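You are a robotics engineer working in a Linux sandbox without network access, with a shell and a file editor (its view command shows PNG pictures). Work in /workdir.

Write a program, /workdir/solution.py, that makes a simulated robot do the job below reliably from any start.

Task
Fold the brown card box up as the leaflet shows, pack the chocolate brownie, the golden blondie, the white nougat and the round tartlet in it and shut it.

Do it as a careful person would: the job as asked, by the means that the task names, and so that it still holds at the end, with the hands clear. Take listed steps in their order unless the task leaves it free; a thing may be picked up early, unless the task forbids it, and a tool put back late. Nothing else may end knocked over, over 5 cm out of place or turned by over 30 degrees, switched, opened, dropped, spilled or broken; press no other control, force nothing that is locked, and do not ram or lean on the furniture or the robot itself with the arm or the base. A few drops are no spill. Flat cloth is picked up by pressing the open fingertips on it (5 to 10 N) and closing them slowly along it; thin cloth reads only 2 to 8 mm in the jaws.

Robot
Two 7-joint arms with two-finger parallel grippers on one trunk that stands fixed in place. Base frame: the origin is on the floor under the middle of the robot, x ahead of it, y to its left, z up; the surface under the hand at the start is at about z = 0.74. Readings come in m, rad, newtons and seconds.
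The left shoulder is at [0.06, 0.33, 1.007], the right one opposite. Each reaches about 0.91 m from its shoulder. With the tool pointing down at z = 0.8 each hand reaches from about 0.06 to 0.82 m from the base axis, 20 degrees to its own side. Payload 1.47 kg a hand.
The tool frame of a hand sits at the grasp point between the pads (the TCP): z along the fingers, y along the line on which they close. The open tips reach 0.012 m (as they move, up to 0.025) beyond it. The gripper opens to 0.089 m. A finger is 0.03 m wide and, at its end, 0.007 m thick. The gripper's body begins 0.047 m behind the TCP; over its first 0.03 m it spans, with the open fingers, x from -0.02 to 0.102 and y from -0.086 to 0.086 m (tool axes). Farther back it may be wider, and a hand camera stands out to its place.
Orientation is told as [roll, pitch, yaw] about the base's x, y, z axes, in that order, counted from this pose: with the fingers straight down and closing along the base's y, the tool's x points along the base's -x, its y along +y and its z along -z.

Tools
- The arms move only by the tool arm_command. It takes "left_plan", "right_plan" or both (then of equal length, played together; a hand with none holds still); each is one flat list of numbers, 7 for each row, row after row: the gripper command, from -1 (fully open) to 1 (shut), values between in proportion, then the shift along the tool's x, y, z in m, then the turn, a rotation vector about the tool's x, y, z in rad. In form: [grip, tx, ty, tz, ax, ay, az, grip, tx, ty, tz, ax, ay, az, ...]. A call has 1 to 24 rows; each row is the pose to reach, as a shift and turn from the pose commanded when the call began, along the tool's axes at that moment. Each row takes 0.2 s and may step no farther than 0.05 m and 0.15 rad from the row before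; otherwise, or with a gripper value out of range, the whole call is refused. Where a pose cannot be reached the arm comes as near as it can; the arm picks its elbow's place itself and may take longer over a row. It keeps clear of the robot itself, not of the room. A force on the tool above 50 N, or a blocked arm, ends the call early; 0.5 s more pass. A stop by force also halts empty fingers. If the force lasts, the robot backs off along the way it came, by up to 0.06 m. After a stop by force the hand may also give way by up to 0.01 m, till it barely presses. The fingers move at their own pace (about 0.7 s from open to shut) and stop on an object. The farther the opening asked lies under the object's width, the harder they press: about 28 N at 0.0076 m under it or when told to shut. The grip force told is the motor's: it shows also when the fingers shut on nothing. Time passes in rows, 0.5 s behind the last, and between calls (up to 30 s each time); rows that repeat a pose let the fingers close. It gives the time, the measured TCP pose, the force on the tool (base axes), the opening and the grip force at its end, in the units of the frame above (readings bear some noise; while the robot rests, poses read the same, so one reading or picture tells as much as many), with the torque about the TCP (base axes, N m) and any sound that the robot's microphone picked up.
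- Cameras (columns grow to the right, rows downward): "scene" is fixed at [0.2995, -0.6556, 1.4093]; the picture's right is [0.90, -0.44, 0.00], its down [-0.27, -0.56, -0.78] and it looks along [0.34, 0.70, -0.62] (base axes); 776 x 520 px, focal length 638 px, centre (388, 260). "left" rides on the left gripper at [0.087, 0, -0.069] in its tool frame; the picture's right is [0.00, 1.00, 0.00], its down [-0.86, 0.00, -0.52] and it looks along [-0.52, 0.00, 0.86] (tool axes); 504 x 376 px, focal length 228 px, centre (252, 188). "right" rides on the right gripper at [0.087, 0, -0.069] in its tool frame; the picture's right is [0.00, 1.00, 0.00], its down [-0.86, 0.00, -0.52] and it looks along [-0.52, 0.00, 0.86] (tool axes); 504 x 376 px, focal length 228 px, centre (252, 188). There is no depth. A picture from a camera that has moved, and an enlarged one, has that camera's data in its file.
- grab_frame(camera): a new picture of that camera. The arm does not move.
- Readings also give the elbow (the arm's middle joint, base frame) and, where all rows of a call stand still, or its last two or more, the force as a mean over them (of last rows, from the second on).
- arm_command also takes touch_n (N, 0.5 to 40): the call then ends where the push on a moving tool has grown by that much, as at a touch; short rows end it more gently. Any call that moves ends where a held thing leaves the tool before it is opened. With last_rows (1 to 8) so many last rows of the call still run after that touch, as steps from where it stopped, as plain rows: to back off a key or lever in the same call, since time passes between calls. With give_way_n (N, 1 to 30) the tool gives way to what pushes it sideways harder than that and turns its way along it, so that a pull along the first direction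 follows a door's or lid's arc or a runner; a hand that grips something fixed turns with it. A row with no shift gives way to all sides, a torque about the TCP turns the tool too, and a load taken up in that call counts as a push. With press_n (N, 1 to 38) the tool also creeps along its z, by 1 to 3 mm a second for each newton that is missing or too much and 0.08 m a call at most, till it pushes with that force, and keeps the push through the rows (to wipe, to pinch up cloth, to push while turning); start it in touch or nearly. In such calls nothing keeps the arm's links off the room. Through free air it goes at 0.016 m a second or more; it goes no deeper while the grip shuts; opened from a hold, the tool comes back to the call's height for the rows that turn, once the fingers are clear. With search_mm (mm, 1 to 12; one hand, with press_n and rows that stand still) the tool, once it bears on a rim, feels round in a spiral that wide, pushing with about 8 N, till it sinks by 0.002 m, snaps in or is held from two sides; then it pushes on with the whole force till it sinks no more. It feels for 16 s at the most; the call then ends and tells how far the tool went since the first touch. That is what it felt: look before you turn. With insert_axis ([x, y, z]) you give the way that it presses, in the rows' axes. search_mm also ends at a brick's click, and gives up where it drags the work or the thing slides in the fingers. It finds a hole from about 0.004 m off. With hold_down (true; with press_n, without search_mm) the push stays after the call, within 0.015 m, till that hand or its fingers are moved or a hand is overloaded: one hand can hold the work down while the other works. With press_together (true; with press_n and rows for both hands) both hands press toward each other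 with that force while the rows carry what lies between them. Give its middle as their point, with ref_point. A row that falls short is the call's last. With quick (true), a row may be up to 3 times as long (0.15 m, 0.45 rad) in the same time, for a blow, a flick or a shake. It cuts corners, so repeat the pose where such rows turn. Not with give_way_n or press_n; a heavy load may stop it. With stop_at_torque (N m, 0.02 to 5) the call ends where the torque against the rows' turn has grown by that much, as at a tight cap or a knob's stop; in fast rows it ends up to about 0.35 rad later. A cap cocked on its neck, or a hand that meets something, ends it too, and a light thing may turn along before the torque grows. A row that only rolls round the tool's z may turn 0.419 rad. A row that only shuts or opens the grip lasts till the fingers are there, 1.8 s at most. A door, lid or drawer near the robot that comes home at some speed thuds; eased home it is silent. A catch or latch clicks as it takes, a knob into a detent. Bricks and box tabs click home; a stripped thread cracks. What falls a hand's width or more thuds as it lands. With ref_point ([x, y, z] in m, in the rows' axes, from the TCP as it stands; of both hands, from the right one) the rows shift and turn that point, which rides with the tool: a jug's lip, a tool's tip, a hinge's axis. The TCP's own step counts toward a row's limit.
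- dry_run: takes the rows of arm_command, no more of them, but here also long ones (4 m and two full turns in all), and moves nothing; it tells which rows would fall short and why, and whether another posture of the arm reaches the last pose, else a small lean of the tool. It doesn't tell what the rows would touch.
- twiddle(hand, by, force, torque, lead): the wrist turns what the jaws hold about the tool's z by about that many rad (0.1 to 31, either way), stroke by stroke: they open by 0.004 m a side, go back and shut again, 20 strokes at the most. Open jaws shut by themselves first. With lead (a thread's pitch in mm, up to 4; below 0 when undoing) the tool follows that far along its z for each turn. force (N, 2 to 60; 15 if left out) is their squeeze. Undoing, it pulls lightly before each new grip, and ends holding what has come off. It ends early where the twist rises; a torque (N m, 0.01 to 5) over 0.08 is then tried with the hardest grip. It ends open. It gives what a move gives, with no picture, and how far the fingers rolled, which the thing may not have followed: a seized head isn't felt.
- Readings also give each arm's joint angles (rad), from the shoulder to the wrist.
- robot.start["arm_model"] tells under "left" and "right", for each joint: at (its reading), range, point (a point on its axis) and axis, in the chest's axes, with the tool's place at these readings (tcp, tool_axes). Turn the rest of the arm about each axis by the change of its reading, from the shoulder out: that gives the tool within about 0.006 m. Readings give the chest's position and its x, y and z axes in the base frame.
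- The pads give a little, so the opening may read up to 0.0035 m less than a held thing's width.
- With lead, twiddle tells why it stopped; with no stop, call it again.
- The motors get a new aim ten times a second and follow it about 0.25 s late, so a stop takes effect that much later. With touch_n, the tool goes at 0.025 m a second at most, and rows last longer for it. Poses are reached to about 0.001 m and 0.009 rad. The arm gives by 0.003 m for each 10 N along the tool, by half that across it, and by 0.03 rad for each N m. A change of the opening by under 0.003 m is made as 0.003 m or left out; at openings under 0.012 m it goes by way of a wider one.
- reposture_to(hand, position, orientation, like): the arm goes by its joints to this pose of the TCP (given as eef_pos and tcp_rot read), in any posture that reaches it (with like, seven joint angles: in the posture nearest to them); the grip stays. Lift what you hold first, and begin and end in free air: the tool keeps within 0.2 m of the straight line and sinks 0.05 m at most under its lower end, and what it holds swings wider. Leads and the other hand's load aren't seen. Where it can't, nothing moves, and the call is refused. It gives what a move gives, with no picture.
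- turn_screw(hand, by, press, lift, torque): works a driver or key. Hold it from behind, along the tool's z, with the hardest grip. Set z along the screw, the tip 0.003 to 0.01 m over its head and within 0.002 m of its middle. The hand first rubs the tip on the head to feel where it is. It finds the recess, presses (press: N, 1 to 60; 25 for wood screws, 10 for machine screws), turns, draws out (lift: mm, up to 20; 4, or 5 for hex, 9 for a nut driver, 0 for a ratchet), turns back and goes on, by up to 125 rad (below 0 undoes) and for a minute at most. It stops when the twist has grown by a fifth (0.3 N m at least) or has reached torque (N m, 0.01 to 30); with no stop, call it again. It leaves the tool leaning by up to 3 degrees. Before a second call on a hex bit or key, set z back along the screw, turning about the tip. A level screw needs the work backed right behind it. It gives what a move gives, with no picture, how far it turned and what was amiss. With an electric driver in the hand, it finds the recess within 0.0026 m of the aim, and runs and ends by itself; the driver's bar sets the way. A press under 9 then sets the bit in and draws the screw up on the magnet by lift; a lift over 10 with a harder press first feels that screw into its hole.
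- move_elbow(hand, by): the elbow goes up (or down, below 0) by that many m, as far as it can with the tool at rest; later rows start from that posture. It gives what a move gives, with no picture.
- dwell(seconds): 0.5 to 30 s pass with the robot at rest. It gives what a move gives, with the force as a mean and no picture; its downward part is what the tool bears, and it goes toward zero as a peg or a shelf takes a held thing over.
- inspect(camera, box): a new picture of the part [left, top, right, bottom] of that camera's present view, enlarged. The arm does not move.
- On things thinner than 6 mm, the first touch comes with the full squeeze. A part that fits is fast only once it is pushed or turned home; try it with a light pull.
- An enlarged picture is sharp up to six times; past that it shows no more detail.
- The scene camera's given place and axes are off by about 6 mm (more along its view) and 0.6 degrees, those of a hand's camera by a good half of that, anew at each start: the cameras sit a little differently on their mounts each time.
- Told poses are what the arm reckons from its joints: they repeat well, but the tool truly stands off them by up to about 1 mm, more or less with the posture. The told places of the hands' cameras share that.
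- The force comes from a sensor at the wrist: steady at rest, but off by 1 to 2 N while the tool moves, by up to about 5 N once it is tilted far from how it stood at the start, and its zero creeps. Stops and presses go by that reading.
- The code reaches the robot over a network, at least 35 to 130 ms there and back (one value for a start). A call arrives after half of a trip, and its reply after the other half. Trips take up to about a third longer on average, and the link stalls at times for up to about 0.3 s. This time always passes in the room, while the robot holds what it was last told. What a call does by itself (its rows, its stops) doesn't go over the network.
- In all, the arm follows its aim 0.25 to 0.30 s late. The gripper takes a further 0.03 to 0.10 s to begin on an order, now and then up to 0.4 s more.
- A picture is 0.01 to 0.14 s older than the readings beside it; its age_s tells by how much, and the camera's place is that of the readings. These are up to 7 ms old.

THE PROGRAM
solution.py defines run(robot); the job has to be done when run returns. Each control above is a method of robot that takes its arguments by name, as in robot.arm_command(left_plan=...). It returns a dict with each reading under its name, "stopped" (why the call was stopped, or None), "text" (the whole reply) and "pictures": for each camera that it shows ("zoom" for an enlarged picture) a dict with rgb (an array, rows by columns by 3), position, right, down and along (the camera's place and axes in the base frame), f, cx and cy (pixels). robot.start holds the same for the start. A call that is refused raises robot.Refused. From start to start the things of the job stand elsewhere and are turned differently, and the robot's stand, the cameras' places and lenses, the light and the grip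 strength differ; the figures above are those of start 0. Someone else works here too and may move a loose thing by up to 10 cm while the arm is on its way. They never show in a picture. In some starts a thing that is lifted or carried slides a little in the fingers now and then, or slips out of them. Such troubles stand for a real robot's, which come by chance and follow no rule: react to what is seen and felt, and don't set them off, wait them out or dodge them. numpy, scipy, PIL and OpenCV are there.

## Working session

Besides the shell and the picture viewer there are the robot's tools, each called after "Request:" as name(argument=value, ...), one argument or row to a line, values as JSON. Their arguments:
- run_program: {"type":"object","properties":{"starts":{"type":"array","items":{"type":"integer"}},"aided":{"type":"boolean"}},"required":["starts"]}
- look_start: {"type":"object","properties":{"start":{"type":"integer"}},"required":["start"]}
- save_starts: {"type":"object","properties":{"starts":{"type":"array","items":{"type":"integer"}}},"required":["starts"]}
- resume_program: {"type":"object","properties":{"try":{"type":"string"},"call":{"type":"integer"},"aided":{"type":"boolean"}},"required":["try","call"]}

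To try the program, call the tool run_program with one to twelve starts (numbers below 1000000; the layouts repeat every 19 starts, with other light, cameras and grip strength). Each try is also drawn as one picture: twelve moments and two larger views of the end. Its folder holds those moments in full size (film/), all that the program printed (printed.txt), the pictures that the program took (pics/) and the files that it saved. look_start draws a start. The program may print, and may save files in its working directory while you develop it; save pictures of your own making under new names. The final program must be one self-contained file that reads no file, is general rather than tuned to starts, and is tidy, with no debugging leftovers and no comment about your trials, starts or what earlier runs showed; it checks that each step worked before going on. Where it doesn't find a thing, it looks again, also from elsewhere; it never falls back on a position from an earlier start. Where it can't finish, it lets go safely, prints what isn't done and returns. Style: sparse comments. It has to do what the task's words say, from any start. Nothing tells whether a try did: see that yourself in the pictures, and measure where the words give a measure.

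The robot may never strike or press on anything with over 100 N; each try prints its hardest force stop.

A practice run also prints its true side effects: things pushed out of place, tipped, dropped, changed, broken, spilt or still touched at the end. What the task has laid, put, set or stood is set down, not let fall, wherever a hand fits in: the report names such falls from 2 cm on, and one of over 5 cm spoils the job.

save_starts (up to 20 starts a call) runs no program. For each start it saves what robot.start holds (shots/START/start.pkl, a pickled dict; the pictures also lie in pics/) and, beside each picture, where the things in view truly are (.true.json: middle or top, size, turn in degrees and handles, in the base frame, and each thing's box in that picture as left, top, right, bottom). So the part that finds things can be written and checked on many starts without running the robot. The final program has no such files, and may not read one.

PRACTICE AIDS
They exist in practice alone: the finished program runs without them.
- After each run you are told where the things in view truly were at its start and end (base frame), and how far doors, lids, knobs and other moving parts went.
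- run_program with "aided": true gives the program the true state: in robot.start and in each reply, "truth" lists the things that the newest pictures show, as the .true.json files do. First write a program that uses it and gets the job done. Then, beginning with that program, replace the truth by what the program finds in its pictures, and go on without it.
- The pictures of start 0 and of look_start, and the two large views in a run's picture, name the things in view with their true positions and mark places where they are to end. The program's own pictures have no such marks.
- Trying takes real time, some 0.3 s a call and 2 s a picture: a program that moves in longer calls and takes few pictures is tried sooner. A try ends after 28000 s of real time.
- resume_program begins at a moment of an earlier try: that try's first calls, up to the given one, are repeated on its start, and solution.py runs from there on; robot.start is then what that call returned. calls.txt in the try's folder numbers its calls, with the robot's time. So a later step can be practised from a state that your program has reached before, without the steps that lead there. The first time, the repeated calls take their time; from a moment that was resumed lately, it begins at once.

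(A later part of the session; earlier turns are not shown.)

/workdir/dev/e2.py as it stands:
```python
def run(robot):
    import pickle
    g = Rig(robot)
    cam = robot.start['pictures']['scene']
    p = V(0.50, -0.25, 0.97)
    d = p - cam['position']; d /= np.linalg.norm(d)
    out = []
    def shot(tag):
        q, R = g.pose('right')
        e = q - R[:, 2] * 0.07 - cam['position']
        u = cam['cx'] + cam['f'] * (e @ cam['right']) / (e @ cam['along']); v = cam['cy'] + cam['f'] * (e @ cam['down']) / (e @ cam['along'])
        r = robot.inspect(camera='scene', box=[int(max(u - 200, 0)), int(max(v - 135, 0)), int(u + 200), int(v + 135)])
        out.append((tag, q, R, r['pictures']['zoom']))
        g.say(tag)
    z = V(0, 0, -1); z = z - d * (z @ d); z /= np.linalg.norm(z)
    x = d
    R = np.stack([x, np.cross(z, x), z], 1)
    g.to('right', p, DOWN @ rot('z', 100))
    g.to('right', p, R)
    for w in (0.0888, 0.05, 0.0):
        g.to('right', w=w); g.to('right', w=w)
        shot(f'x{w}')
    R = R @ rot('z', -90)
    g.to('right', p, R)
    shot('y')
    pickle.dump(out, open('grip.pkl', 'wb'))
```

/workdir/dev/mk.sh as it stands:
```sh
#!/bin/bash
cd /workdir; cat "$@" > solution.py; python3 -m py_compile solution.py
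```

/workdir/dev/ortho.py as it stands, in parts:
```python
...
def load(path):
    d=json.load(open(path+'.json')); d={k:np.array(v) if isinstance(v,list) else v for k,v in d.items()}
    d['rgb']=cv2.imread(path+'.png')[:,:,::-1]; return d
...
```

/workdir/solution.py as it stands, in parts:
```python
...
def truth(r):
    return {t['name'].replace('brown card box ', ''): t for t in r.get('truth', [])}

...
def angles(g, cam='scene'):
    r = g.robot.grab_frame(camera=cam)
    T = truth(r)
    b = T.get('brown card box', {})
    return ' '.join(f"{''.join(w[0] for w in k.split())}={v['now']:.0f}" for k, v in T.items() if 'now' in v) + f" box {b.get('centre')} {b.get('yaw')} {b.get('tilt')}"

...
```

```bash
cd /workdir; cat > dev/core.py <<'E'
import math

import cv2
import numpy as np
from scipy.spatial.transform import Rotation as Rot

DOWN = np.diag([-1.0, 1.0, -1.0])
OPEN = 0.0888
SHOULDER = {'left': (0.06, 0.33), 'right': (0.06, -0.33)}
HANDS = ('left', 'right')
X, Y, Z = np.eye(3)


def vec(*a):
    return np.array(a, float)


def unit(a):
    return a / np.linalg.norm(a)


def sin(deg):
    return math.sin(math.radians(deg))


def cos(deg):
    return math.cos(math.radians(deg))


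def rot(axis, deg):
    return Rot.from_rotvec(unit(np.asarray(axis, float)) * math.radians(deg)).as_matrix()


def wrap(deg, about=0.0):
    return (deg - about + 180) % 360 - 180 + about


def heading(v):
    return math.degrees(math.atan2(v[1], v[0]))


def tip_reach(w):
    return float(np.interp(w, [0, 0.02, 0.04, 0.05, 0.06, 0.075, OPEN],
                           [0.0245, 0.0252, 0.0245, 0.0232, 0.0215, 0.0178, 0.0130]))


def lean_to(direction, deg):
    """The turn that tips the hand's back from the vertical toward a level direction."""
    return rot(np.cross(Z, direction), deg)


def upright(camera):
    """Tool axes with the fingers down and the camera toward a heading."""
    return rot(Z, camera + 180) @ DOWN


def split(R):
    """A tool orientation as (lean as a rotation vector, heading of the camera)."""
    axis = np.cross(Z, -R[:, 2])
    n = np.linalg.norm(axis)
    lean = axis / n * math.atan2(n, -R[2, 2]) if n > 1e-9 else np.zeros(3)
    return lean, heading(Rot.from_rotvec(-lean).apply(R[:, 0]))


class Frame:
    def __init__(self, origin, yaw):
        self.o, self.yaw, self.R = np.array(origin, float), yaw, rot(Z, yaw)

    def at(self, *p):
        return self.o + self.R @ np.ravel(p)

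    def local(self, p):
        return (np.asarray(p) - self.o) @ self.R

    def pose(self, tip, R, w, pad=None):
        """The hand pose that puts the middle of the tips, or the pad edge of the finger toward `pad`, at `tip`."""
        p = np.asarray(tip, float) - R[:, 2] * tip_reach(w)
        if pad is not None:
            p = p - R[:, 1] * math.copysign(w / 2, R[:, 1] @ pad)
        return self.at(p), self.R @ R, w


class Rig:
    """Both arms, driven by lists of (position, axes, opening) in the base frame."""

    def __init__(self, robot):
        self.robot, self.last = robot, robot.start
        self.cmd = {h: [*self.pose(h), self.width(h) if self.width(h) > 0.004 else 0.0] for h in HANDS}

    def pose(self, h):
        return np.array(self.last[h + '_eef_pos']), Rot.from_euler('xyz', self.last[h + '_tcp_rot']).as_matrix() @ DOWN

    def force(self, h):
        return np.array(self.last[h + '_ft_force'])

    def width(self, h):
        return self.last[h + '_grip_width']

    def rows(self, h, way, step, turn):
        p, R, w = self.cmd[h]
        out = []
        for q, S, v in way:
            q, S, v = p if q is None else q, R if S is None else S, w if v is None else v
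            rv = Rot.from_matrix(R.T @ S).as_rotvec()
            n = max(1, math.ceil(np.linalg.norm(q - p) / step - 1e-6), math.ceil(np.linalg.norm(rv) / turn - 1e-6))
            for t in np.arange(1, n + 1) / n:
                out.append((p + (q - p) * t, R @ Rot.from_rotvec(rv * t).as_matrix(), w + (v - w) * t))
            p, R, w = q, S, v
        return out

    def plan(self, h, rows):
        p, R, _ = self.cmd[h]
        return [float(x) for q, S, w in rows
                for x in (np.clip(1 - 2 * w / OPEN, -1, 1), *(R.T @ (q - p)), *Rot.from_matrix(R.T @ S).as_rotvec())]

    def nearest(self, h, rows):
        p, R = self.pose(h)
        best = None
        for a, b in zip(rows, rows[1:]):
            rv = Rot.from_matrix(a[1].T @ b[1]).as_rotvec()
            d = np.r_[b[0] - a[0], 0.05 * rv]
            e = np.r_[p - a[0], 0.05 * Rot.from_matrix(a[1].T @ R).as_rotvec()]
            t = float(np.clip(e @ d / max(d @ d, 1e-12), 0, 1))
            miss = np.linalg.norm(e - t * d)
            if best is None or miss < best[0]:
                best = miss, [a[0] + t * d[:3], a[1] @ Rot.from_rotvec(t * rv).as_matrix(), a[2] + t * (b[2] - a[2])]
        return best[1]

    def go(self, ways, step=0.04, turn=0.14, **options):
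        """Play the ways of one or both hands; gives the reason of an early stop, or None."""
        plans = {h: self.rows(h, way, step, turn) for h, way in ways.items()}
        n = max(map(len, plans.values()))
        for rows in plans.values():
            rows += [rows[-1]] * (n - len(rows))
        for i in range(0, n, 24):
            part = {h: rows[i:i + 24] for h, rows in plans.items()}
            self.last = self.robot.arm_command(**{h + '_plan': self.plan(h, r) for h, r in part.items()}, **options)
            why = self.last['stopped']
            for h, rows in part.items():
                was = self.cmd[h]
                self.cmd[h] = self.nearest(h, [was] + rows) if why else list(rows[-1])
                p, R = self.pose(h)
                if 'press_n' in options:
                    axis = was[1] @ options['insert_axis']
                    self.cmd[h][0] = self.cmd[h][0] + axis * ((p - self.cmd[h][0]) @ axis + 0.0003 * options['press_n'])
                elif (why and 'measured one' in why) or np.linalg.norm(p - self.cmd[h][0]) > 0.025:
                    self.cmd[h][:2] = p, R
            if why:
                return why
        return None

    def move(self, h, *way, **options):
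        return self.go({h: way}, **options)

    def shift(self, h, d, **options):
        return self.move(h, (self.cmd[h][0] + d, None, None), **options)

    def swing(self, h, goal):
        """A straight way to a pose, rolling the way round that the wrist has room for."""
        p, R, w = self.cmd[h]
        q, S, v = goal
        (lean0, turn0), (lean1, turn1) = split(R), split(S)
        turn0 = wrap(turn0, heading(p[:2] - SHOULDER[h]) - math.degrees(self.last[h + '_joint angles'][6]))
        turn1 = wrap(turn1, heading(q[:2] - SHOULDER[h]))
        n = max(1, math.ceil(abs(turn1 - turn0) / 40))
        return [(p + (q - p) * t, Rot.from_rotvec(lean0 + (lean1 - lean0) * t).as_matrix() @ upright(turn0 + (turn1 - turn0) * t),
                 w + (v - w) * t) for t in np.arange(1, n + 1) / n]

    def travel(self, **goals):
        return self.go({h: self.swing(h, goal) for h, goal in goals.items()})
E
cat > dev/dbg.py <<'E'

np.set_printoptions(precision=4, suppress=True, linewidth=200)
SEEN = {}
def truth(r):
    T = {t['name'].replace('brown card box ', ''): t for t in r.get('truth', [])}
    SEEN.update(T)
    return T
def true_box(g):
    truth(g.last); b = SEEN['brown card box']
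    return Frame((b['centre'][0], b['centre'][1], 0.74), b['yaw'])
def state(g):
    T = truth(g.last); b = T.get('brown card box', {})
    return ' '.join(f"{''.join(w[0] for w in k.split())}={v['now']:.0f}" for k, v in sorted(T.items()) if abs(v.get('now', 0)) > 1.5) + f" box{b.get('centre')} {b.get('yaw')} {b.get('tilt')}"
def say(g, tag, B=None, pic=None):
    if pic: 
        r = g.robot.grab_frame(camera=pic); g.last = {**g.last, 'truth': r.get('truth', [])}
    R = B.R if B else np.eye(3)
    s = f"{tag}: {state(g)}"
    for h in HANDS:
        F = g.force(h) @ R; e = (g.pose(h)[0] - g.cmd[h][0]) @ R * 1000
        if np.abs(F).max() > 1.5 or np.abs(e).max() > 1.5: s += f" |{h[0]} F{np.round(F).astype(int)} e{np.round(e).astype(int)} w{g.width(h)*1000:.0f}"
    print(s, (g.last['stopped'] or '')[:50])
def snap(g, B, at=(0, 0, 0.03), half=130):
    c = g.robot.start['pictures']['scene'] if 'scene' in g.robot.start.get('pictures', {}) else None
    if c is None:
        c = SEEN.get('cam') or g.robot.grab_frame(camera='scene')['pictures']['scene']; SEEN['cam'] = c
    d = B.at(*at) - c['position']; z = d @ c['along']
    u, v = c['cx'] + c['f'] * (d @ c['right']) / z, c['cy'] + c['f'] * (d @ c['down']) / z
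    H, W = c['rgb'].shape[:2]; hw, hh = half, half * 2 // 3
    u, v = min(max(u, hw), W - hw), min(max(v, hh), H - hh)
    g.robot.inspect(camera='scene', box=[int(u - hw), int(v - hh), int(u + hw), int(v + hh)])
E
cat > dev/fake.py <<'E'
"""kinematic stand-in: python3 dev/fake.py start [x y yaw] -> runs solution.run, reports reach + hand clearance"""
import sys, pickle, json, importlib.util, inspect, numpy as np
from scipy.spatial.transform import Rotation as Rot
from scipy.spatial import cKDTree
DOWN = np.diag([-1.0, 1.0, -1.0])
def tip(w): return float(np.interp(w, [0, 0.02, 0.04, 0.05, 0.06, 0.075, 0.0888], [0.0245, 0.0252, 0.0245, 0.0232, 0.0215, 0.0178, 0.0130]))
def boxpts(x0, x1, y0, y1, z0, z1, d=0.006):
    g = [np.linspace(a, b, max(2, int(abs(b - a) / d) + 1)) for a, b in ((x0, x1), (y0, y1), (z0, z1))]
    P = np.stack(np.meshgrid(*g, indexing='ij'), -1); m = np.ones(P.shape[:3], bool); m[1:-1, 1:-1, 1:-1] = False
    return P[m]
def cyl(r, z0, z1):
    a = np.linspace(0, 2 * np.pi, 36, endpoint=False)
    return np.array([(r * np.cos(t), r * np.sin(t), z) for t in a for z in np.arange(z0, z1, 0.008)])
FIX = np.vstack([boxpts(-.022, .022, -.051, .051, -.1, -.047), boxpts(-.056, -.032, -.025, .025, -.12, -.08), boxpts(.075, .108, -.022, .022, -.1, -.06),
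                 boxpts(.03, .08, -.012, .012, -.15, -.09), cyl(.046, -.29, -.085)])
def hand(w):
    t = tip(w); out = [FIX]
    for s in (-1, 1):
        out.append(boxpts(-.016, .016, s * w / 2, s * (w / 2 + .006), t - .039, t, .004))
        for u in np.linspace(0, 1, 10): out.append(boxpts(-.016 + .006 * u, .016 - .006 * u, s * (w / 2 + .005 + .033 * u), s * (w / 2 + .006 + .033 * u), t - .046 * u - .001, t - .046 * u))
        out.append(boxpts(-.016, .016, s * w / 2, s * (w / 2 + .041), t - .07, t - .046))
    return np.vstack(out)
class Arm:
    def __init__(s, m, chest):
        s.at = np.array(m['at']); s.rng = np.array(m['range']); s.pt = np.array(m['point']) + chest; s.ax = np.array(m['axis']); s.ax /= np.linalg.norm(s.ax, axis=1)[:, None]
        s.tcp = np.array(m['tcp']) + chest; s.R = Rot.from_matrix(np.array(m['tool_axes']).T).as_matrix(); s.q = s.at.copy()
    def fk(s, q):
        R, t = np.eye(3), np.zeros(3); P, A = [], []
        for i in range(7):
            P.append(R @ s.pt[i] + t); A.append(R @ s.ax[i])
            Ri = Rot.from_rotvec(s.ax[i] * (q[i] - s.at[i])).as_matrix()
            t = t + R @ (s.pt[i] - Ri @ s.pt[i]); R = R @ Ri
        return R @ s.tcp + t, R @ s.R, np.array(P), np.array(A)
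    def ik(s, p, R, n=40):
        q = s.q.copy(); mid = s.rng.mean(1); half = (s.rng[:, 1] - s.rng[:, 0]) / 2
        for it in range(n):
            p1, R1, P, A = s.fk(q)
            e = np.r_[p - p1, 0.3 * Rot.from_matrix(R @ R1.T).as_rotvec()]
            if it > 1 and np.linalg.norm(e) < 2e-4: break
            J = np.vstack([np.cross(A, p1 - P).T, 0.3 * A.T])
            Ji = J.T @ np.linalg.inv(J @ J.T + 1e-4 * np.eye(6))
            u = (q - mid) / half
            dq = Ji @ e + (np.eye(7) - Ji @ J) @ (-0.08 * u ** 5) * (it < 20)
            q = np.clip(q + dq * min(1, 0.3 / np.abs(dq).max()), s.rng[:, 0], s.rng[:, 1])
        s.q = q
        return np.linalg.norm(e)
    def links(s):
        P = s.fk(s.q)[2]
        return np.vstack([np.linspace(P[3], P[4], 14), np.linspace(P[4], P[6], 5)])
class Fake:
    class Refused(Exception): pass
    def __init__(s, start, box=None):
        s.start = pickle.load(open(f'/workdir/shots/{start}/start.pkl', 'rb'))
        s.truth = json.load(open(f'/workdir/shots/{start}/pics/000_scene.true.json'))['things']
        if box:
            for t in s.truth:
                if t['name'] == 'brown card box': t['centre'] = [box[0], box[1], 0.741]; t['yaw'] = box[2]
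        s.start['truth'] = s.truth; s.r = dict(s.start); s.rows = 0; s.calls = 0
        s.arm = {h: Arm(s.start['arm_model'][h], np.array(s.start['chest position'])) for h in ('left', 'right')}
        s.cmd = {h: [np.array(s.r[h + '_eef_pos']), Rot.from_euler('xyz', s.r[h + '_tcp_rot']).as_matrix() @ DOWN, 0.0888] for h in s.arm}
    def arm_command(s, left_plan=None, right_plan=None, **kw):
        plans = {h: np.reshape(p, (-1, 7)) for h, p in (('left', left_plan), ('right', right_plan)) if p}
        base = {h: list(s.cmd[h]) for h in plans}; worst = {}; gap = 9; arm = 9; low = 9; lim = {}
        n = len(next(iter(plans.values()))); s.rows += n + 2.5; s.calls += 1
        for k in range(n):
            for h, P in plans.items():
                p, R, _ = base[h]; s.cmd[h] = [p + R @ P[k, 1:4], R @ Rot.from_rotvec(P[k, 4:]).as_matrix(), (1 - P[k, 0]) / 2 * 0.0888]
                a = s.arm[h]; worst[h] = max(worst.get(h, 0), a.ik(*s.cmd[h][:2]))
                for j in np.nonzero(np.minimum(a.q - a.rng[:, 0], a.rng[:, 1] - a.q) < 0.1)[0]: lim[h[0] + str(j + 1)] = 1
            if k % 2 == 0 or k == n - 1:
                C = {h: hand(c[2]) @ c[1].T + c[0] for h, c in s.cmd.items()}
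                if np.linalg.norm(s.cmd['left'][0] - s.cmd['right'][0]) < 0.45:
                    gap = min(gap, cKDTree(C['left']).query(C['right'], distance_upper_bound=0.03)[0].min())
                    L = {h: a.links() for h, a in s.arm.items()}
                    arm = min(arm, cKDTree(L['left']).query(L['right'])[0].min() - 0.1, cKDTree(L['left']).query(C['right'][::5])[0].min() - 0.05, cKDTree(L['right']).query(C['left'][::5])[0].min() - 0.05)
                low = min(low, min(C[h][:len(FIX), 2].min() for h in plans) - 0.74)
        msg = [f'REACH {h} {e*1000:.0f}mm' for h, e in worst.items() if e > 0.001] + [f'GAP {gap*1000:.0f}'] * (gap < 0.015) + [f'ARM {arm*1000:.0f}'] * (arm < 0.01) + [f'LOW {low*1000:.0f}'] * (low < 0.02) + [f'LIM {list(lim)}'] * bool(lim)
        if msg:
            st = [f'{f.function}:{f.lineno}' for f in inspect.stack() if f.filename.endswith('solution.py') and f.function not in ('go', 'move', 'shift')]
            print('   !!', '<'.join(st[:3]), *msg)
        s.r = dict(s.r, stopped=None, clock=s.rows * 0.2)
        for h, (p, R, w) in s.cmd.items():
            s.r[h + '_eef_pos'] = p; s.r[h + '_tcp_rot'] = Rot.from_matrix(R @ DOWN).as_euler('xyz'); s.r[h + '_grip_width'] = w; s.r[h + '_joint angles'] = s.arm[h].q
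        return s.r
    def grab_frame(s, camera): return s.r
    def inspect(s, camera, box): return s.r
    def dwell(s, seconds): return s.r
if __name__ == '__main__':
    spec = importlib.util.spec_from_file_location('solution', '/workdir/solution.py'); m = importlib.util.module_from_spec(spec); spec.loader.exec_module(m)
    m.say = lambda *a, **k: None
    r = Fake(int(sys.argv[1]), [float(x) for x in sys.argv[2:5]] or None); m.run(r); print('time', round(r.rows * 0.2), 'calls', r.calls)
E
cat > dev/s1.py <<'E'


# The blank, in the frame of its base: x to the right, y toward the lid.
HALF_X, HALF_Y, WALL, CARD = 0.0865, 0.0765, 0.045, 0.003
EAR_Y = {-1: -0.0745, 1: 0.076}
HAND_OF = {-1: 'left', 1: 'right'}


def hold(g, B, h, x, y, R, force=28):
    g.move(h, B.pose((x, y, 0.012), R, 0))
    g.move(h, B.pose((x, y, -0.003), R, 0), step=0.003, touch_n=3)
    g.move(h, *[(None, None, None)] * 5, press_n=force, hold_down=True, insert_axis=(g.cmd[h][1].T @ -Z).tolist())


def holding(side):
    return -side * 0.03, 0.0, lean_to(-side * X, 22) @ upright(90)


def fold_up(g, B, h, crease, out, length, camera, end, push=0.007, radius=0.03, lean=20):
    """Lift a flat panel by its edge with one pad, then press it on over its crease."""
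    w = 0.03
    def pad(u, z, tilt):
        return B.pose(crease + out * u + Z * z, lean_to(out, tilt) @ upright(camera), w, out)
    g.move(h, pad(length + 0.008, 0.008, 6))
    g.move(h, pad(length + 0.008, -0.004, 6), step=0.001, touch_n=2)
    z0 = g.cmd[h][0][2] - pad(length, 0, 6)[0][2]
    g.move(h, pad(length - push, z0, 6), step=0.003); say(g, 'pre', B)
    g.move(h, *[pad(length * cos(a) - push, z0 + length * sin(a), 6) for a in range(4, 45, 4)], step=0.006); say(g, 'lift', B)
    way = []
    for a in np.linspace(50, end, 16):
        t = min(1, (a - 44) / 35)
        r, off = length + (radius - length) * t, CARD / 2 - 0.003 - push * (1 - t) * 0.5
        way.append(pad(r * cos(a) + off * sin(a), CARD / 2 + r * sin(a) - off * cos(a), 6 + (lean - 6) * t))
    g.move(h, *way[:7], step=0.008); say(g, 'mid', B)
    g.move(h, *way[7:], step=0.008); say(g, 'end', B)
    return way


def raise_side(g, B, side):
    h, other = HAND_OF[side], HAND_OF[-side]
    x, y, R = holding(side)
    g.travel(**{other: B.pose((x, y, 0.09), R, 0), h: B.pose((side * 0.125, 0, 0.09), lean_to(side * X, 6) @ upright(90), 0.03)})
    hold(g, B, other, x, y, R)
    way = fold_up(g, B, h, vec(side * HALF_X, 0, 0), side * X, WALL, 90, 126)
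    g.move(h, *way[:8:-2])
    g.move(h, B.pose((side * 0.115, 0, 0.075), lean_to(side * X, 20) @ upright(90), 0.05)); say(g, 'free', B)


def fold_ear(g, B, side, end, tight):
    h, s = HAND_OF[side], 80
    up, inward = vec(side * cos(s), 0, sin(s)), vec(-side * sin(s), 0, cos(s))
    R = lean_to(side * X, 90 - s) @ upright(90)
    def finger(n, t, w, height=0.026):
        return B.pose(vec(side * HALF_X, EAR_Y[end] + end * t, CARD / 2) + up * height + inward * n, R, w, inward)
    g.move(h, finger(-0.045, 0.036, 0.04, 0.075), finger(-0.045, 0.036, 0.04))
    g.move(h, finger(0.005, 0.034, 0.04), step=0.008); say(g, 'ear a', B)
    g.move(h, finger(0.018, 0.022, 0.045), finger(0.026, 0.005, 0.05), step=0.006); say(g, 'ear b', B)
    g.move(h, finger(0.026, -0.032, 0.04), step=0.006); say(g, 'ear c', B)
    g.move(h, finger(tight - CARD / 2, -0.032, tight), (None, None, None)); say(g, 'ear d', B)
    snap(g, B, (side * 0.07, end * 0.06, 0.03), 90)
    g.move(h, finger(0.035, -0.032, 0.05), finger(0.035, -0.032, 0.05, 0.075), step=0.01); say(g, 'ear e', B)
E
cat > dev/r1.py <<'E'


def run(robot):
    g = Rig(robot)
    B = true_box(g)
    raise_side(g, B, 1)
    g.shift('left', Z * 0.08)
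    raise_side(g, B, -1)
    fold_ear(g, B, -1, -1, 0.03)
    fold_ear(g, B, -1, 1, 0.022)
    g.shift('right', Z * 0.09)
    x, y, R = holding(1)
    g.travel(left=B.pose((x, y, 0.09), R, 0), right=B.pose((0.14, 0, 0.09), upright(90), 0.04))
    hold(g, B, 'left', x, y, R)
    fold_ear(g, B, 1, -1, 0.03)
    fold_ear(g, B, 1, 1, 0.022)
    say(g, 'done', B, 'scene')
E
dev/mk.sh dev/core.py dev/dbg.py dev/s1.py dev/r1.py; time python3 dev/fake.py 0
```

```text
Traceback (most recent call last):
  File "/workdir/dev/fake.py", line 91, in <module>
    r = Fake(int(sys.argv[1]), [float(x) for x in sys.argv[2:5]] or None); m.run(r); print('time', round(r.rows * 0.2), 'calls', r.calls)
                                                                           ~~~~~^^^
  File "/workdir/solution.py", line 268, in run
    raise_side(g, B, 1)
    ~~~~~~~~~~^^^^^^^^^
  File "/workdir/solution.py", line 243, in raise_side
    g.travel(**{other: B.pose((x, y, 0.09), R, 0), h: B.pose((side * 0.125, 0, 0.09), lean_to(side * X, 6) @ upright(90), 0.03)})
    ~~~~~~~~^^^^^^^^^^^^^^^^^^^^^^^^^^^^^^^^^^^^^^^^^^^^^^^^^^^^^^^^^^^^^^^^^^^^^^^^^^^^^^^^^^^^^^^^^^^^^^^^^^^^^^^^^^^^^^^^^^^^^
  File "/workdir/solution.py", line 170, in travel
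    return self.go({h: self.swing(h, goal) for h, goal in goals.items()})
           ~~~~~~~^^^^^^^^^^^^^^^^^^^^^^^^^^^^^^^^^^^^^^^^^^^^^^^^^^^^^^^
  File "/workdir/solution.py", line 137, in go
    self.last = self.robot.arm_command(**{h + '_plan': self.plan(h, r) for h, r in part.items()}, **options)
                ~~~~~~~~~~~~~~~~~~~~~~^^^^^^^^^^^^^^^^^^^^^^^^^^^^^^^^^^^^^^^^^^^^^^^^^^^^^^^^^^^^^^^^^^^^^^
  File "/workdir/dev/fake.py", line 77, in arm_command
    msg = [f'REACH {h} {e*1000:.0f}mm' for h, e in worst.items() if e > 0.001] + [f'GAP {gap*1000:.0f}'] * (gap < 0.015) + [f'ARM {arm*1000:.0f}'] * (arm < 0.01) + [f'LOW {low*1000:.0f}'] * (low < 0.02) + [f'LIM {list(lim)}'] * bool(lim)
                                                                                                                           ~~~~~~~~~~~~~~~~~~~~~~~~^~~~~~~~~~~~~~
TypeError: can't multiply sequence by non-int of type 'numpy.bool'

real	0m1.348s
user	0m1.184s
sys	0m0.102s
```

```bash
cd /workdir; sed -i 's/\* (gap < 0.015)/* bool(gap < 0.015)/; s/\* (arm < 0.01)/* bool(arm < 0.01)/; s/\* (low < 0.02)/* bool(low < 0.02)/' dev/fake.py; time python3 dev/fake.py 0
```

```text
   !! travel:170<raise_side:243<run:268 REACH left 597mm LIM ['l7', 'l1']
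   !! travel:170<raise_side:243<run:268 REACH left 641mm LIM ['l1', 'l7']
   !! hold:211<raise_side:244<run:268 REACH left 648mm LIM ['l1', 'l7']
   !! hold:212<raise_side:244<run:268 REACH left 649mm LIM ['l1', 'l7']
   !! hold:213<raise_side:244<run:268 REACH left 649mm LIM ['l1', 'l7']
   !! run:269 REACH left 645mm LIM ['l1', 'l7']
   !! travel:170<raise_side:243<run:270 REACH left 644mm LIM ['l1', 'l7']
   !! fold_up:225<raise_side:245<run:270 REACH left 643mm LIM ['l7']
   !! fold_up:226<raise_side:245<run:270 REACH left 644mm LIM ['l7']
   !! fold_up:228<raise_side:245<run:270 REACH left 643mm LIM ['l7', 'l1']
   !! fold_up:229<raise_side:245<run:270 REACH left 642mm LIM ['l1', 'l7']
   !! fold_up:235<raise_side:245<run:270 REACH left 648mm LIM ['l1', 'l7']
   !! fold_up:236<raise_side:245<run:270 REACH left 647mm LIM ['l7']
   !! raise_side:246<run:270 REACH left 647mm LIM ['l7']
   !! raise_side:247<run:270 REACH left 652mm LIM ['l7']
   !! fold_ear:256<run:271 REACH left 627mm LIM ['l7']
   !! fold_ear:257<run:271 REACH left 579mm LIM ['l7']
   !! fold_ear:258<run:271 REACH left 583mm LIM ['l7']
   !! fold_ear:259<run:271 REACH left 608mm LIM ['l7']
   !! fold_ear:260<run:271 REACH left 607mm LIM ['l7']
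   !! fold_ear:262<run:271 REACH left 608mm LIM ['l7']
   !! fold_ear:256<run:272 REACH left 795mm LIM ['l7', 'l1']
   !! fold_ear:257<run:272 REACH left 828mm LIM ['l1', 'l7']
   !! fold_ear:258<run:272 REACH left 820mm LIM ['l1', 'l7']
   !! fold_ear:259<run:272 REACH left 758mm LIM ['l1', 'l7']
   !! fold_ear:260<run:272 REACH left 698mm LIM ['l1', 'l7']
   !! fold_ear:262<run:272 REACH left 699mm LIM ['l1', 'l7']
   !! travel:170<run:275 REACH left 663mm LIM ['l1', 'l7']
   !! hold:211<run:276 REACH left 647mm LIM ['l1', 'l7']
   !! hold:212<run:276 REACH left 648mm LIM ['l1', 'l7']
   !! hold:213<run:276 REACH left 648mm LIM ['l1', 'l7']
time 91 calls 55
real	0m4.588s
user	0m4.669s
sys	0m0.095s
```

```bash
cd /workdir; python3 - <<'E'
import sys; sys.path.insert(0,'dev')
import numpy as np, fake, solution as S
np.set_printoptions(precision=3,suppress=True,linewidth=200)
r=fake.Fake(0); g=S.Rig(r); B=S.true_box(g)
print(r.start['arm_model']['left'])
x,y,R=S.holding(1)
way=g.swing('left',B.pose((x,y,.09),R,0))
a=r.arm['left']
for p,R,w in g.rows('left',way,.04,.14)[::3]:
    print(p,S.split(R)[1],a.ik(p,R),a.q)
E
```

```text
{'at': [1.57603, -0.4969, -1.14459, 2.06612, -0.46565, 1.32383, -2.53823], 'range': [[-3.05433, 3.05433], [-2.02458, 2.05949], [-3.05433, 3.05433], [-0.05236, 3.15905], [-3.05433, 3.05433], [-1.65806, 3.10669], [-3.05433, 3.05433]], 'point': [[0.06, 0.33, 0.0], [0.06, 0.33, 0.0], [0.0607, 0.4697, 0.2576], [0.1084, 0.4503, 0.2679], [0.4155, 0.2807, 0.2514], [0.4155, 0.2807, 0.2514], [0.4781, 0.2377, 0.1544]], 'axis': [[0.0, 0.0, -1.0], [1.0, -0.0052, 0.0], [-0.0025, -0.4767, -0.8791], [0.4176, 0.7983, -0.434], [-0.7983, 0.5505, 0.2444], [0.568, 0.823, 0.0016], [-0.0009, -0.0013, 1.0]], 'slides': [False, False, False, False, False, False, False],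 'tcp': [0.4782, 0.2379, 0.0046], 'tool_axes': [[-1.0, 0.0008, -0.0009], [0.0008, 1.0, 0.0013], [0.0009, 0.0013, -1.0]]}
[0.481 0.223 1.005] 172.48349758965557 2.8097921995338806e-05 [ 1.655 -0.513 -1.194  2.065 -0.482  1.303 -2.63 ]
[0.491 0.179 0.986] 149.92520829315615 5.372061112244942e-05 [ 1.897 -0.573 -1.348  2.036 -0.534  1.258 -2.915]
[0.5   0.134 0.967] 127.37964091226605 7.489913853324332e-05 [ 2.168 -0.903 -1.393  1.969 -0.827  1.372 -3.052]
[0.51  0.089 0.948] 104.80006875498124 0.03490897805225457 [ 2.528 -1.616 -1.089  1.858 -1.403  1.907 -3.054]
[0.519 0.045 0.929] 82.27415485204469 0.14722060721663957 [ 2.664 -1.735 -1.053  1.803 -1.542  1.926 -3.054]
[0.529 0.    0.91 ] 59.71065385325458 0.26634129885512936 [ 2.734 -1.72  -1.124  1.726 -1.558  1.808 -3.054]
[ 0.538 -0.044  0.891] 37.15246256540342 0.3876494638029778 [ 2.813 -1.7   -1.195  1.633 -1.563  1.684 -3.054]
[ 0.548 -0.089  0.872] 14.620866171449682 0.5113311430352725 [ 2.907 -1.687 -1.258  1.522 -1.566  1.567 -3.054]
[ 0.557 -0.133  0.853] -7.999999999999986 0.6404664787382695 [ 3.024 -1.688 -1.297  1.375 -1.567  1.474 -3.054]
```

```bash
cd /workdir; python3 - <<'E'
s=open('dev/core.py').read()
s=s.replace("""        turn0 = wrap(turn0, heading(p[:2] - SHOULDER[h]) - math.degrees(self.last[h + '_joint angles'][6]))
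""","""        roll = math.degrees(self.last[h + '_joint angles'][6]) * (1 if h == 'left' else -1)
        turn0 = wrap(turn0, heading(p[:2] - SHOULDER[h]) + roll)
""")
s=s.replace("""        for i in range(0, n, 24):
            part = {h: rows[i:i + 24] for h, rows in plans.items()}
""","""        size = 24 if all(np.trace(self.cmd[h][1].T @ r[1]) > -0.7 for h in plans for r in plans[h]) else 18
        for i in range(0, n, size):
            part = {h: rows[i:i + size] for h, rows in plans.items()}
""")
open('dev/core.py','w').write(s)
E
dev/mk.sh dev/core.py dev/dbg.py dev/s1.py dev/r1.py; time python3 dev/fake.py 0
```

```text
   !! travel:172<raise_side:245<run:270 LIM ['l1']
   !! hold:213<raise_side:246<run:270 LIM ['l1']
   !! hold:214<raise_side:246<run:270 LIM ['l1']
   !! hold:215<raise_side:246<run:270 LIM ['l1']
   !! run:271 LIM ['l1']
   !! travel:172<raise_side:245<run:272 LIM ['l1']
   !! fold_up:230<raise_side:247<run:272 LIM ['l1']
   !! fold_up:231<raise_side:247<run:272 LIM ['l1']
   !! fold_up:237<raise_side:247<run:272 LIM ['l1']
   !! fold_ear:258<run:274 REACH left 75mm LIM ['l1']
   !! fold_ear:259<run:274 REACH left 188mm LIM ['l1']
   !! fold_ear:260<run:274 REACH left 169mm LIM ['l1']
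   !! fold_ear:261<run:274 REACH left 99mm LIM ['l1']
   !! fold_ear:262<run:274 REACH left 42mm LIM ['l1']
   !! fold_ear:264<run:274 REACH left 43mm LIM ['l1']
   !! travel:172<run:277 LIM ['l1']
   !! hold:213<run:278 LIM ['l1']
   !! hold:214<run:278 LIM ['l1']
   !! hold:215<run:278 LIM ['l1']
time 91 calls 55
real	0m2.510s
user	0m2.627s
sys	0m0.075s
```

```bash
cd /workdir; sed -i 's/(-0.08 \* u \*\* 5) \* (it < 20)/(-0.6 * u ** 5) * (it < 20)/; s/if it > 1 and/if it > 3 and/' dev/fake.py; python3 - <<'E'
s=open('dev/dbg.py').read()
s=s.replace("""    print(s, (g.last""","""    for h in HANDS:
        q = np.array(g.last[h + '_joint angles']); lo = np.array([-3.05, -2.02, -3.05, -0.05, -3.05, -1.66, -3.05]); hi = np.array([3.05, 2.06, 3.05, 3.16, 3.05, 3.1, 3.05])
        if min((q - lo).min(), (hi - q).min()) < 0.15: s += f" LIM{h[0]}{np.round(q, 1)}"
    print(s, (g.last""")
s+='''
_go = Rig.go
def go_checked(self, ways, **k):
    why = _go(self, ways, **k)
    t = self.last.get('text', '')
    if 'short' in t or 'reach' in t: print('   SHORT:', [l for l in t.split(chr(10)) if 'short' in l or 'reach' in l][0][:200])
    if why and 'touch_n' not in k: print('   STOP:', why[:100])
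    for l in t.split(chr(10)):
        if 'click' in l or 'thud' in l or 'crack' in l: print('   SOUND:', l[:100])
    return why
Rig.go = go_checked
'''
open('dev/dbg.py','w').write(s)
E
dev/mk.sh dev/core.py dev/dbg.py dev/s1.py dev/r1.py; python3 dev/fake.py 0
```

```text
   !! go_checked:210<travel:172<raise_side:259 LIM ['l1']
   !! go_checked:210<hold:227<raise_side:260 LIM ['l1']
   !! go_checked:210<hold:228<raise_side:260 LIM ['l1']
   !! go_checked:210<hold:229<raise_side:260 LIM ['l1']
   !! go_checked:210<run:285 LIM ['l1']
   !! go_checked:210<travel:172<raise_side:259 LIM ['l1']
   !! go_checked:210<fold_up:244<raise_side:261 LIM ['l1']
   !! go_checked:210<fold_up:245<raise_side:261 LIM ['l1']
   !! go_checked:210<fold_up:251<raise_side:261 LIM ['l1']
   !! go_checked:210<fold_ear:272<run:288 REACH left 75mm LIM ['l1']
   !! go_checked:210<fold_ear:273<run:288 REACH left 187mm LIM ['l1']
   !! go_checked:210<fold_ear:274<run:288 REACH left 168mm LIM ['l1']
   !! go_checked:210<fold_ear:275<run:288 REACH left 100mm LIM ['l1']
   !! go_checked:210<fold_ear:276<run:288 REACH left 43mm LIM ['l1']
   !! go_checked:210<fold_ear:278<run:288 REACH left 44mm LIM ['l1']
   !! go_checked:210<travel:172<run:291 LIM ['l1']
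   !! go_checked:210<hold:227<run:292 LIM ['l1']
   !! go_checked:210<hold:228<run:292 LIM ['l1']
   !! go_checked:210<hold:229<run:292 LIM ['l1']
time 91 calls 55
```

Request:
run_program(
  starts=[0],
  aided=true,
)

```text
start 0: the program ran to its end; ended at 100 s after 60 calls; force stops 0; side effects: bake box is still touched; picture: runs/016_start0/film.png
truly, at the start (base frame, m): brown card box middle [0.552, -0.172, 0.741], turned -98.0 degrees; chocolate brownie middle [0.665, 0.176, 0.76], turned 151.0 degrees; brown card box inside top [0.553, -0.172, 0.743], turned -98.0 degrees; golden blondie middle [0.589, 0.224, 0.76], turned 141.0 degrees; white nougat middle [0.617, 0.1, 0.76], turned 144.0 degrees; round tartlet middle [0.541, 0.148, 0.76], turned 147.0 degrees; square board middle [0.603, 0.162, 0.745], turned 147.0 degrees; brown card box inner wall middle [0.403, -0.151, 0.741], turned to 0.0 degrees (shut 90.0, open 0.0); brown card box wall top middle [0.428, -0.154, 0.741], turned to -0.0 degrees (shut 90.0, open 0.0); brown card box left front ear middle [0.466, -0.05, 0.741], turned to -0.0 degrees (shut 90.0, open 0.0); brown card box front wall middle [0.453, -0.158, 0.741], turned to -0.0 degrees (shut 90.0, open 0.0); brown card box right front ear middle [0.436, -0.266, 0.741], turned to -0.0 degrees (shut 90.0, open 0.0); brown card box left side middle [0.567, -0.063, 0.741], turned to 0.0 degrees (shut 90.0, open 0.0); brown card box right side middle [0.537, -0.28, 0.741], turned to 0.0 degrees (shut 90.0, open 0.0); brown card box left back ear middle [0.664, -0.077, 0.741], turned to 0.0 degrees (shut 90.0, open 0.0); brown card box back wall middle [0.65, -0.185, 0.741], turned to -0.0 degrees (shut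 90.0, open 0.0)
truly, at the end (base frame, m): brown card box middle [0.557, -0.175, 0.741], turned -98.0 degrees; chocolate brownie middle [0.665, 0.176, 0.76], turned 151.0 degrees; brown card box inside top [0.558, -0.175, 0.743], turned -98.0 degrees; golden blondie middle [0.589, 0.224, 0.76], turned 141.0 degrees; white nougat middle [0.617, 0.1, 0.76], turned 144.0 degrees; round tartlet middle [0.541, 0.148, 0.76], turned 147.0 degrees; brown card box left side middle [0.572, -0.067, 0.742], turned to 1.7 degrees (shut 90.0, open 0.0); brown card box right side middle [0.541, -0.283, 0.742], turned to 0.1 degrees (shut 90.0, open 0.0); brown card box front wall middle [0.459, -0.161, 0.742], turned to 0.0 degrees (shut 90.0, open 0.0); brown card box right back ear middle [0.639, -0.296, 0.742], turned to 0.0 degrees (shut 90.0, open 0.0); brown card box back wall middle [0.655, -0.189, 0.742], turned to 0.0 degrees (shut 90.0, open 0.0); brown card box left front ear middle [0.472, -0.052, 0.742], turned to 0.0 degrees (shut 90.0, open 0.0); brown card box left back ear middle [0.67, -0.081, 0.742], turned to 0.0 degrees (shut 90.0, open 0.0); brown card box wall top middle [0.433, -0.157, 0.742], turned to -0.0 degrees (shut 90.0, open 0.0); brown card box inner wall middle [0.408, -0.153, 0.742], turned to -0.0 degrees (shut 90.0, open 0.0); brown card box right front ear middle [0.441, -0.268, 0.742], turned to 0.0 degrees (shut 90.0, open 0.0)
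truly, parts that move: brown card box inner wall turns from 90 (shut) to 0 (open) degrees: 0 at the start, 0 to 0 on the way, -0 at the end; brown card box wall top turns from 90 (shut) to 0 (open) degrees: -0 at the start, -0 to -0 on the way, -0 at the end; brown card box left front ear turns from 90 (shut) to 0 (open) degrees: -0 at the start, -0 to -0 on the way, 0 at the end; brown card box front wall turns from 90 (shut) to 0 (open) degrees: -0 at the start, -0 to -0 on the way, 0 at the end; brown card box right front ear turns from 90 (shut) to 0 (open) degrees: -0 at the start, -0 to -0 on the way, 0 at the end; brown card box left side turns from 90 (shut) to 0 (open) degrees: 0 at the start, 0 to 1.7 on the way, 1.7 at the end; brown card box right side turns from 90 (shut) to 0 (open) degrees: 0 at the start, 0 to 0.1 on the way, 0.1 at the end; brown card box left back ear turns from 90 (shut) to 0 (open) degrees: 0 at the start, 0 to 0 on the way, 0 at the end
d)
ear b: ls=2 box[0.557, -0.172, 0.741] -98.0 0 |r F[ 3 -7 28] e[1 4 8] w0 LIMl[ 3.1 -1.4 -1.6  1.  -1.3  1.5  0.8] 
   SHORT: left hand out of reach, approached as far as the arm can: row 7 (row 7: joint 1 at its end (1 is at the shoulder); short by 0.008 m and 0.0 rad)
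ear c: ls=2 box[0.557, -0.172, 0.741] -98.0 0 |r F[ 3 -7 28] e[1 4 8] w0 LIMl[ 3.1 -1.5 -1.5  1.1 -1.4  1.5  0.9] 
   SHORT: left hand out of reach, approached as far as the arm can: row 1 (row 1: joint 1 at its end (1 is at the shoulder); short by 0.022 m and 0.0 rad)
ear d: ls=2 box[0.557, -0.172, 0.741] -98.0 0 |r F[ 3 -6 28] e[1 4 8] w0 LIMl[ 3.1 -1.5 -1.5  1.1 -1.4  1.5  0.9] 
   SHORT: left hand out of reach, approached as far as the arm can: row 1 (row 1: joint 1 at its end (1 is at the shoulder); short by 0.004 m and 0.0 rad)
ear e: ls=2 box[0.557, -0.172, 0.741] -98.0 0 |r F[ 3 -6 28] e[1 4 8] w0 LIMl[ 3.1 -1.5 -1.5  1.1 -1.4  1.5  0.9] 
ear a: ls=2 box[0.556, -0.174, 0.741] -98.0 0 |l F[-4 -5 27] e[2 2 8] w0 |r F[1 0 0] e[ 1  0 -8] w40 LIMl[ 3.  -1.7 -1.6  1.4 -1.5  1.2  1.1] 
ear b: ls=2 box[0.556, -0.174, 0.741] -98.0 0 |l F[-4 -5 26] e[2 2 8] w0 |r F[1 0 0] e[ 1  0 -8] w50 LIMl[ 3.  -1.7 -1.6  1.4 -1.5  1.2  1.1] 
ear c: ls=2 box[0.557, -0.174, 0.741] -98.0 0 |l F[-4 -5 27] e[2 2 8] w0 |r F[1 0 0] e[ 1  1 -7] w40 LIMl[ 3.  -1.7 -1.6  1.4 -1.5  1.2  1.1] 
ear d: ls=2 box[0.557, -0.174, 0.741] -98.0 0 |l F[-5 -6 27] e[2 2 8] w0 |r F[1 0 0] e[ 1  0 -7] w30 LIMl[ 3.  -1.7 -1.6  1.4 -1.5  1.2  1.1] 
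ear e: ls=2 box[0.557, -0.174, 0.741] -98.0 0 |l F[-5 -6 27] e[2 2 8] w0 |r F[1 0 0] e[ 1  0 -7] w50 LIMl[ 3.  -1.7 -1.6  1.4 -1.5  1.2  1.1] 
ear a: ls=2 box[0.557, -0.174, 0.741] -98.0 0 |l F[-4 -5 26] e[2 2 8] w0 |r F[1 0 0] e[ 1  0 -7] w40 LIMl[ 3.  -1.7 -1.6  1.4 -1.5  1.2  1.1] 
ear b: ls=2 box[0.557, -0.174, 0.741] -98.0 0 |l F[-4 -5 27] e[2 2 8] w0 |r F[1 0 0] e[ 0  0 -7] w48 LIMl[ 3.  -1.7 -1.6  1.4 -1.5  1.2  1.1] 
ear c: ls=2 box[0.557, -0.175, 0.741] -98.0 0 |l F[-5 -6 28] e[2 2 8] w0 |r F[1 0 0] e[ 1  0 -7] w40 LIMl[ 3.  -1.7 -1.6  1.4 -1.5  1.2  1.1] 
ear d: ls=2 box[0.557, -0.175, 0.741] -98.0 0 |l F[-5 -6 28] e[2 2 8] w0 |r F[1 0 0] e[ 1  0 -8] w22 LIMl[ 3.  -1.7 -1.6  1.4 -1.5  1.2  1.1] 
ear e: ls=2 box[0.557, -0.175, 0.741] -98.0 0 |l F[-5 -5 28] e[2 2 8] w0 |r F[1 0 0] e[ 1  0 -7] w50 LIMl[ 3.  -1.7 -1.6  1.4 -1.5  1.2  1.1] 
done: ls=2 box[0.557, -0.175, 0.741] -98.0 0 |l F[-5 -5 28] e[2 2 8] w0 |r F[1 0 0] e[ 1  0 -7] w50 LIMl[ 3.  -1.7 -1.6  1.4 -1.5  1.2  1.1]
```

```bash
cd /workdir; head -24 runs/016_start0/printed.txt | cut -c1-230
```

```text
pre:  box[0.554, -0.173, 0.741] -98.0 0 |l F[-7 -6 27] e[2 2 8] w0 |r F[10  0  0] e[ 7  0 -1] w31 LIMl[ 3.  -1.3 -2.   1.4 -1.   0.9  1. ] 
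lift:  box[0.554, -0.174, 0.741] -98.0 0 |l F[-6 -6 27] e[2 2 8] w0 LIMl[ 3.  -1.3 -2.   1.4 -1.   0.9  1. ] 
mid:  box[0.554, -0.174, 0.741] -98.0 0 |l F[-6 -6 27] e[2 2 8] w0 |r F[0 0 0] e[ 0  0 -2] w30 LIMl[ 3.  -1.3 -2.   1.4 -1.   0.9  1. ] 
end:  box[0.554, -0.174, 0.741] -98.0 0 |l F[-5 -5 26] e[2 2 8] w0 LIMl[ 3.  -1.3 -2.   1.4 -1.   0.9  1. ] 
free:  box[0.554, -0.174, 0.741] -98.0 0 |l F[-5 -5 26] e[2 2 8] w0 LIMl[ 3.  -1.3 -2.   1.4 -1.   0.9  1. ] 
pre:  box[0.556, -0.173, 0.741] -98.0 0 |l F[-9 -2  4] e[-5  0 -1] w32 |r F[ 4 -8 27] e[2 3 8] w0 LIMl[ 3.  -1.2 -2.   1.4 -1.   1.1  1. ] 
lift: ls=2 box[0.556, -0.173, 0.741] -98.0 0 |r F[ 4 -8 27] e[2 4 8] w0 LIMl[ 3.1 -1.2 -2.   1.4 -1.   1.2  1. ] 
mid: ls=2 box[0.556, -0.173, 0.741] -98.0 0 |r F[ 4 -8 28] e[2 4 8] w0 LIMl[ 2.9 -1.2 -1.9  1.5 -1.   1.   1. ] 
end: ls=2 box[0.556, -0.173, 0.741] -98.0 0 |r F[ 4 -8 27] e[1 4 8] w0 LIMl[ 3.  -1.3 -1.9  1.5 -1.   1.   1. ] 
free: ls=2 box[0.556, -0.173, 0.741] -98.0 0 |r F[ 4 -7 27] e[1 4 9] w0 
ear a: ls=2 box[0.557, -0.173, 0.741] -98.0 0 |r F[ 4 -7 27] e[1 4 9] w0 
ear b: ls=2 box[0.557, -0.173, 0.741] -98.0 0 |r F[ 4 -7 27] e[1 4 9] w0 
ear c: ls=2 box[0.557, -0.173, 0.741] -98.0 0 |r F[ 4 -7 26] e[1 4 9] w0 LIMl[ 3.  -1.1 -1.9  1.6 -1.   1.   1.1] 
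ear d: ls=2 box[0.557, -0.172, 0.741] -98.0 0 |r F[ 3 -7 26] e[1 4 9] w0 LIMl[ 3.  -1.1 -1.9  1.6 -1.   1.1  1.1] 
ear e: ls=2 box[0.557, -0.172, 0.741] -98.0 0 |r F[ 4 -8 29] e[1 4 9] w0 LIMl[ 2.9 -1.1 -1.9  1.6 -1.   1.1  1.1] 
   SHORT: left hand out of reach, approached as far as the arm can: row 5 (row 5: joint 1 at its end (1 is at the shoulder); short by 0.026 m and 0.0 rad)
   SHORT: left hand out of reach, approached as far as the arm can: row 1 (row 1: joint 1 at its end (1 is at the shoulder); short by 0.007 m and 0.0 rad)
ear a: ls=2 box[0.557, -0.172, 0.741] -98.0 0 |r F[ 3 -7 28] e[1 4 9] w0 LIMl[ 3.1 -1.4 -1.6  1.  -1.3  1.5  0.8] 
   SHORT: left hand out of reach, approached as far as the arm can: row 1 (row 1: joint 1 at its end (1 is at the shoulder); short by 0.005 m and 0.0 rad)
ear b: ls=2 box[0.557, -0.172, 0.741] -98.0 0 |r F[ 3 -7 28] e[1 4 8] w0 LIMl[ 3.1 -1.4 -1.6  1.  -1.3  1.5  0.8] 
   SHORT: left hand out of reach, approached as far as the arm can: row 7 (row 7: joint 1 at its end (1 is at the shoulder); short by 0.008 m and 0.0 rad)
ear c: ls=2 box[0.557, -0.172, 0.741] -98.0 0 |r F[ 3 -7 28] e[1 4 8] w0 LIMl[ 3.1 -1.5 -1.5  1.1 -1.4  1.5  0.9] 
   SHORT: left hand out of reach, approached as far as the arm can: row 1 (row 1: joint 1 at its end (1 is at the shoulder); short by 0.022 m and 0.0 rad)
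ear d: ls=2 box[0.557, -0.172, 0.741] -98.0 0 |r F[ 3 -6 28] e[1 4 8] w0 LIMl[ 3.1 -1.5 -1.5  1.1 -1.4  1.5  0.9] 
```

```bash
cd /workdir; python3 - <<'E'
s=open('dev/core.py').read()
s+='''
    def reposture(self, h, p, R):
        like = [-0.5, 0.5, 0.8, 1.6, -0.4, 1.3, 0.0]
        self.last = self.robot.reposture_to(hand=h, position=list(map(float, p)), like=like,
                                            orientation=Rot.from_matrix(R @ DOWN).as_euler('xyz').tolist())
        self.cmd[h][:2] = self.pose(h)
'''
open('dev/core.py','w').write(s)
s=open('dev/fake.py').read()
s=s.replace("    def grab_frame(","""    def reposture_to(s, hand, position, orientation, like):
        a = s.arm[hand]; a.q = np.array(like, float); s.cmd[hand][:2] = np.array(position), Rot.from_euler('xyz', orientation).as_matrix() @ DOWN
        a.ik(*s.cmd[hand][:2], n=200); s.rows += 20
        return s.arm_command(**{hand + '_plan': [1 - 2 * s.cmd[hand][2] / 0.0888, 0, 0, 0, 0, 0, 0]})
    def grab_frame(""").replace("('go', 'move', 'shift')","('go', 'move', 'shift', 'go_checked', 'travel')")
open('dev/fake.py','w').write(s)
E
cat > dev/e9.py <<'E'


def hold(g, B, h, x, y, R, force=28):
    g.move(h, B.pose((x, y, 0.012), R, 0))
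    g.move(h, B.pose((x, y, -0.003), R, 0), step=0.003, touch_n=3)
    down = (g.cmd[h][1].T @ -Z).tolist()
    back = unit(vec(*(SHOULDER[h] - g.cmd[h][0][:2]), 0))
    p = g.cmd[h][0]
    g.move(h, *[(p + back * 0.001 * k, None, None) for k in (1, 2, 3, 4, 4, 4)], press_n=force, hold_down=True, insert_axis=down)
    say(g, 'held', B)


def trial(g, B, side, push, tilt, rate, top=12):
    h = HAND_OF[side]; out = side * X; w = 0.03; length = WALL; crease = vec(side * HALF_X, 0, 0)
    def pad(u, z):
        return B.pose(crease + out * u + Z * z, lean_to(out, tilt) @ upright(90), w, out)
    g.move(h, pad(length + 0.008, 0.02), pad(length + 0.008, 0.006))
    g.move(h, pad(length + 0.008, -0.004), step=0.001, touch_n=2)
    z0 = g.cmd[h][0][2] - pad(length, 0)[0][2]; zt = g.pose(h)[0][2]
    g.move(h, pad(length - push, z0), (None, None, None), step=0.003, press_n=3, insert_axis=(g.cmd[h][1].T @ -Z).tolist())
    print('T', side, push, tilt, 'z0', round(z0, 4), 'dz', round(g.pose(h)[0][2] - zt, 4)); say(g, ' pre', B)
    g.move(h, *[pad(length * cos(a) - push, z0 + length * sin(a)) for a in np.arange(rate, top + 0.1, rate)], step=0.02); say(g, ' lift', B)
    print('   dz', round(g.pose(h)[0][2] - zt, 4))
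    g.move(h, pad(length + 0.012, 0.012), pad(length + 0.012, 0.02))


def run(robot):
    g = Rig(robot)
    for h, y in (('left', 0.25), ('right', -0.3)):
        g.reposture(h, (0.45, y, 0.98), upright(0))
    g.shift('left', Z * 0); print(g.last['left_joint angles'], g.last['right_joint angles'], g.last['clock'])
    for side in (1, -1):
        B = true_box(g)
        h, other = HAND_OF[side], HAND_OF[-side]
        x, y, R = holding(side)
        g.travel(**{other: B.pose((x, y, 0.09), R, 0), h: B.pose((side * 0.125, 0, 0.09), lean_to(side * X, 6) @ upright(90), 0.03)})
        hold(g, B, other, x, y, R, 35)
        for push, tilt, rate in ((0.007, 6, 4), (0.012, 6, 4), (0.012, 0, 4), (0.009, 0, 4), (0.009, -4, 4), (0.009, 12, 4)):
            trial(g, true_box(g), side, push, tilt, rate)
        g.shift(other, Z * 0.08)
E
dev/mk.sh dev/core.py dev/dbg.py dev/s1.py dev/r1.py; sed -i 's/^    B = true_box(g)$/    B = true_box(g); g.reposture("left", (0.45, 0.25, 0.98), upright(0)); g.reposture("right", (0.45, -0.3, 0.98), upright(0))/' solution.py; python3 dev/fake.py 0;  dev/mk.sh dev/core.py dev/dbg.py dev/s1.py dev/e9.py
```

```text
time 97 calls 56
```

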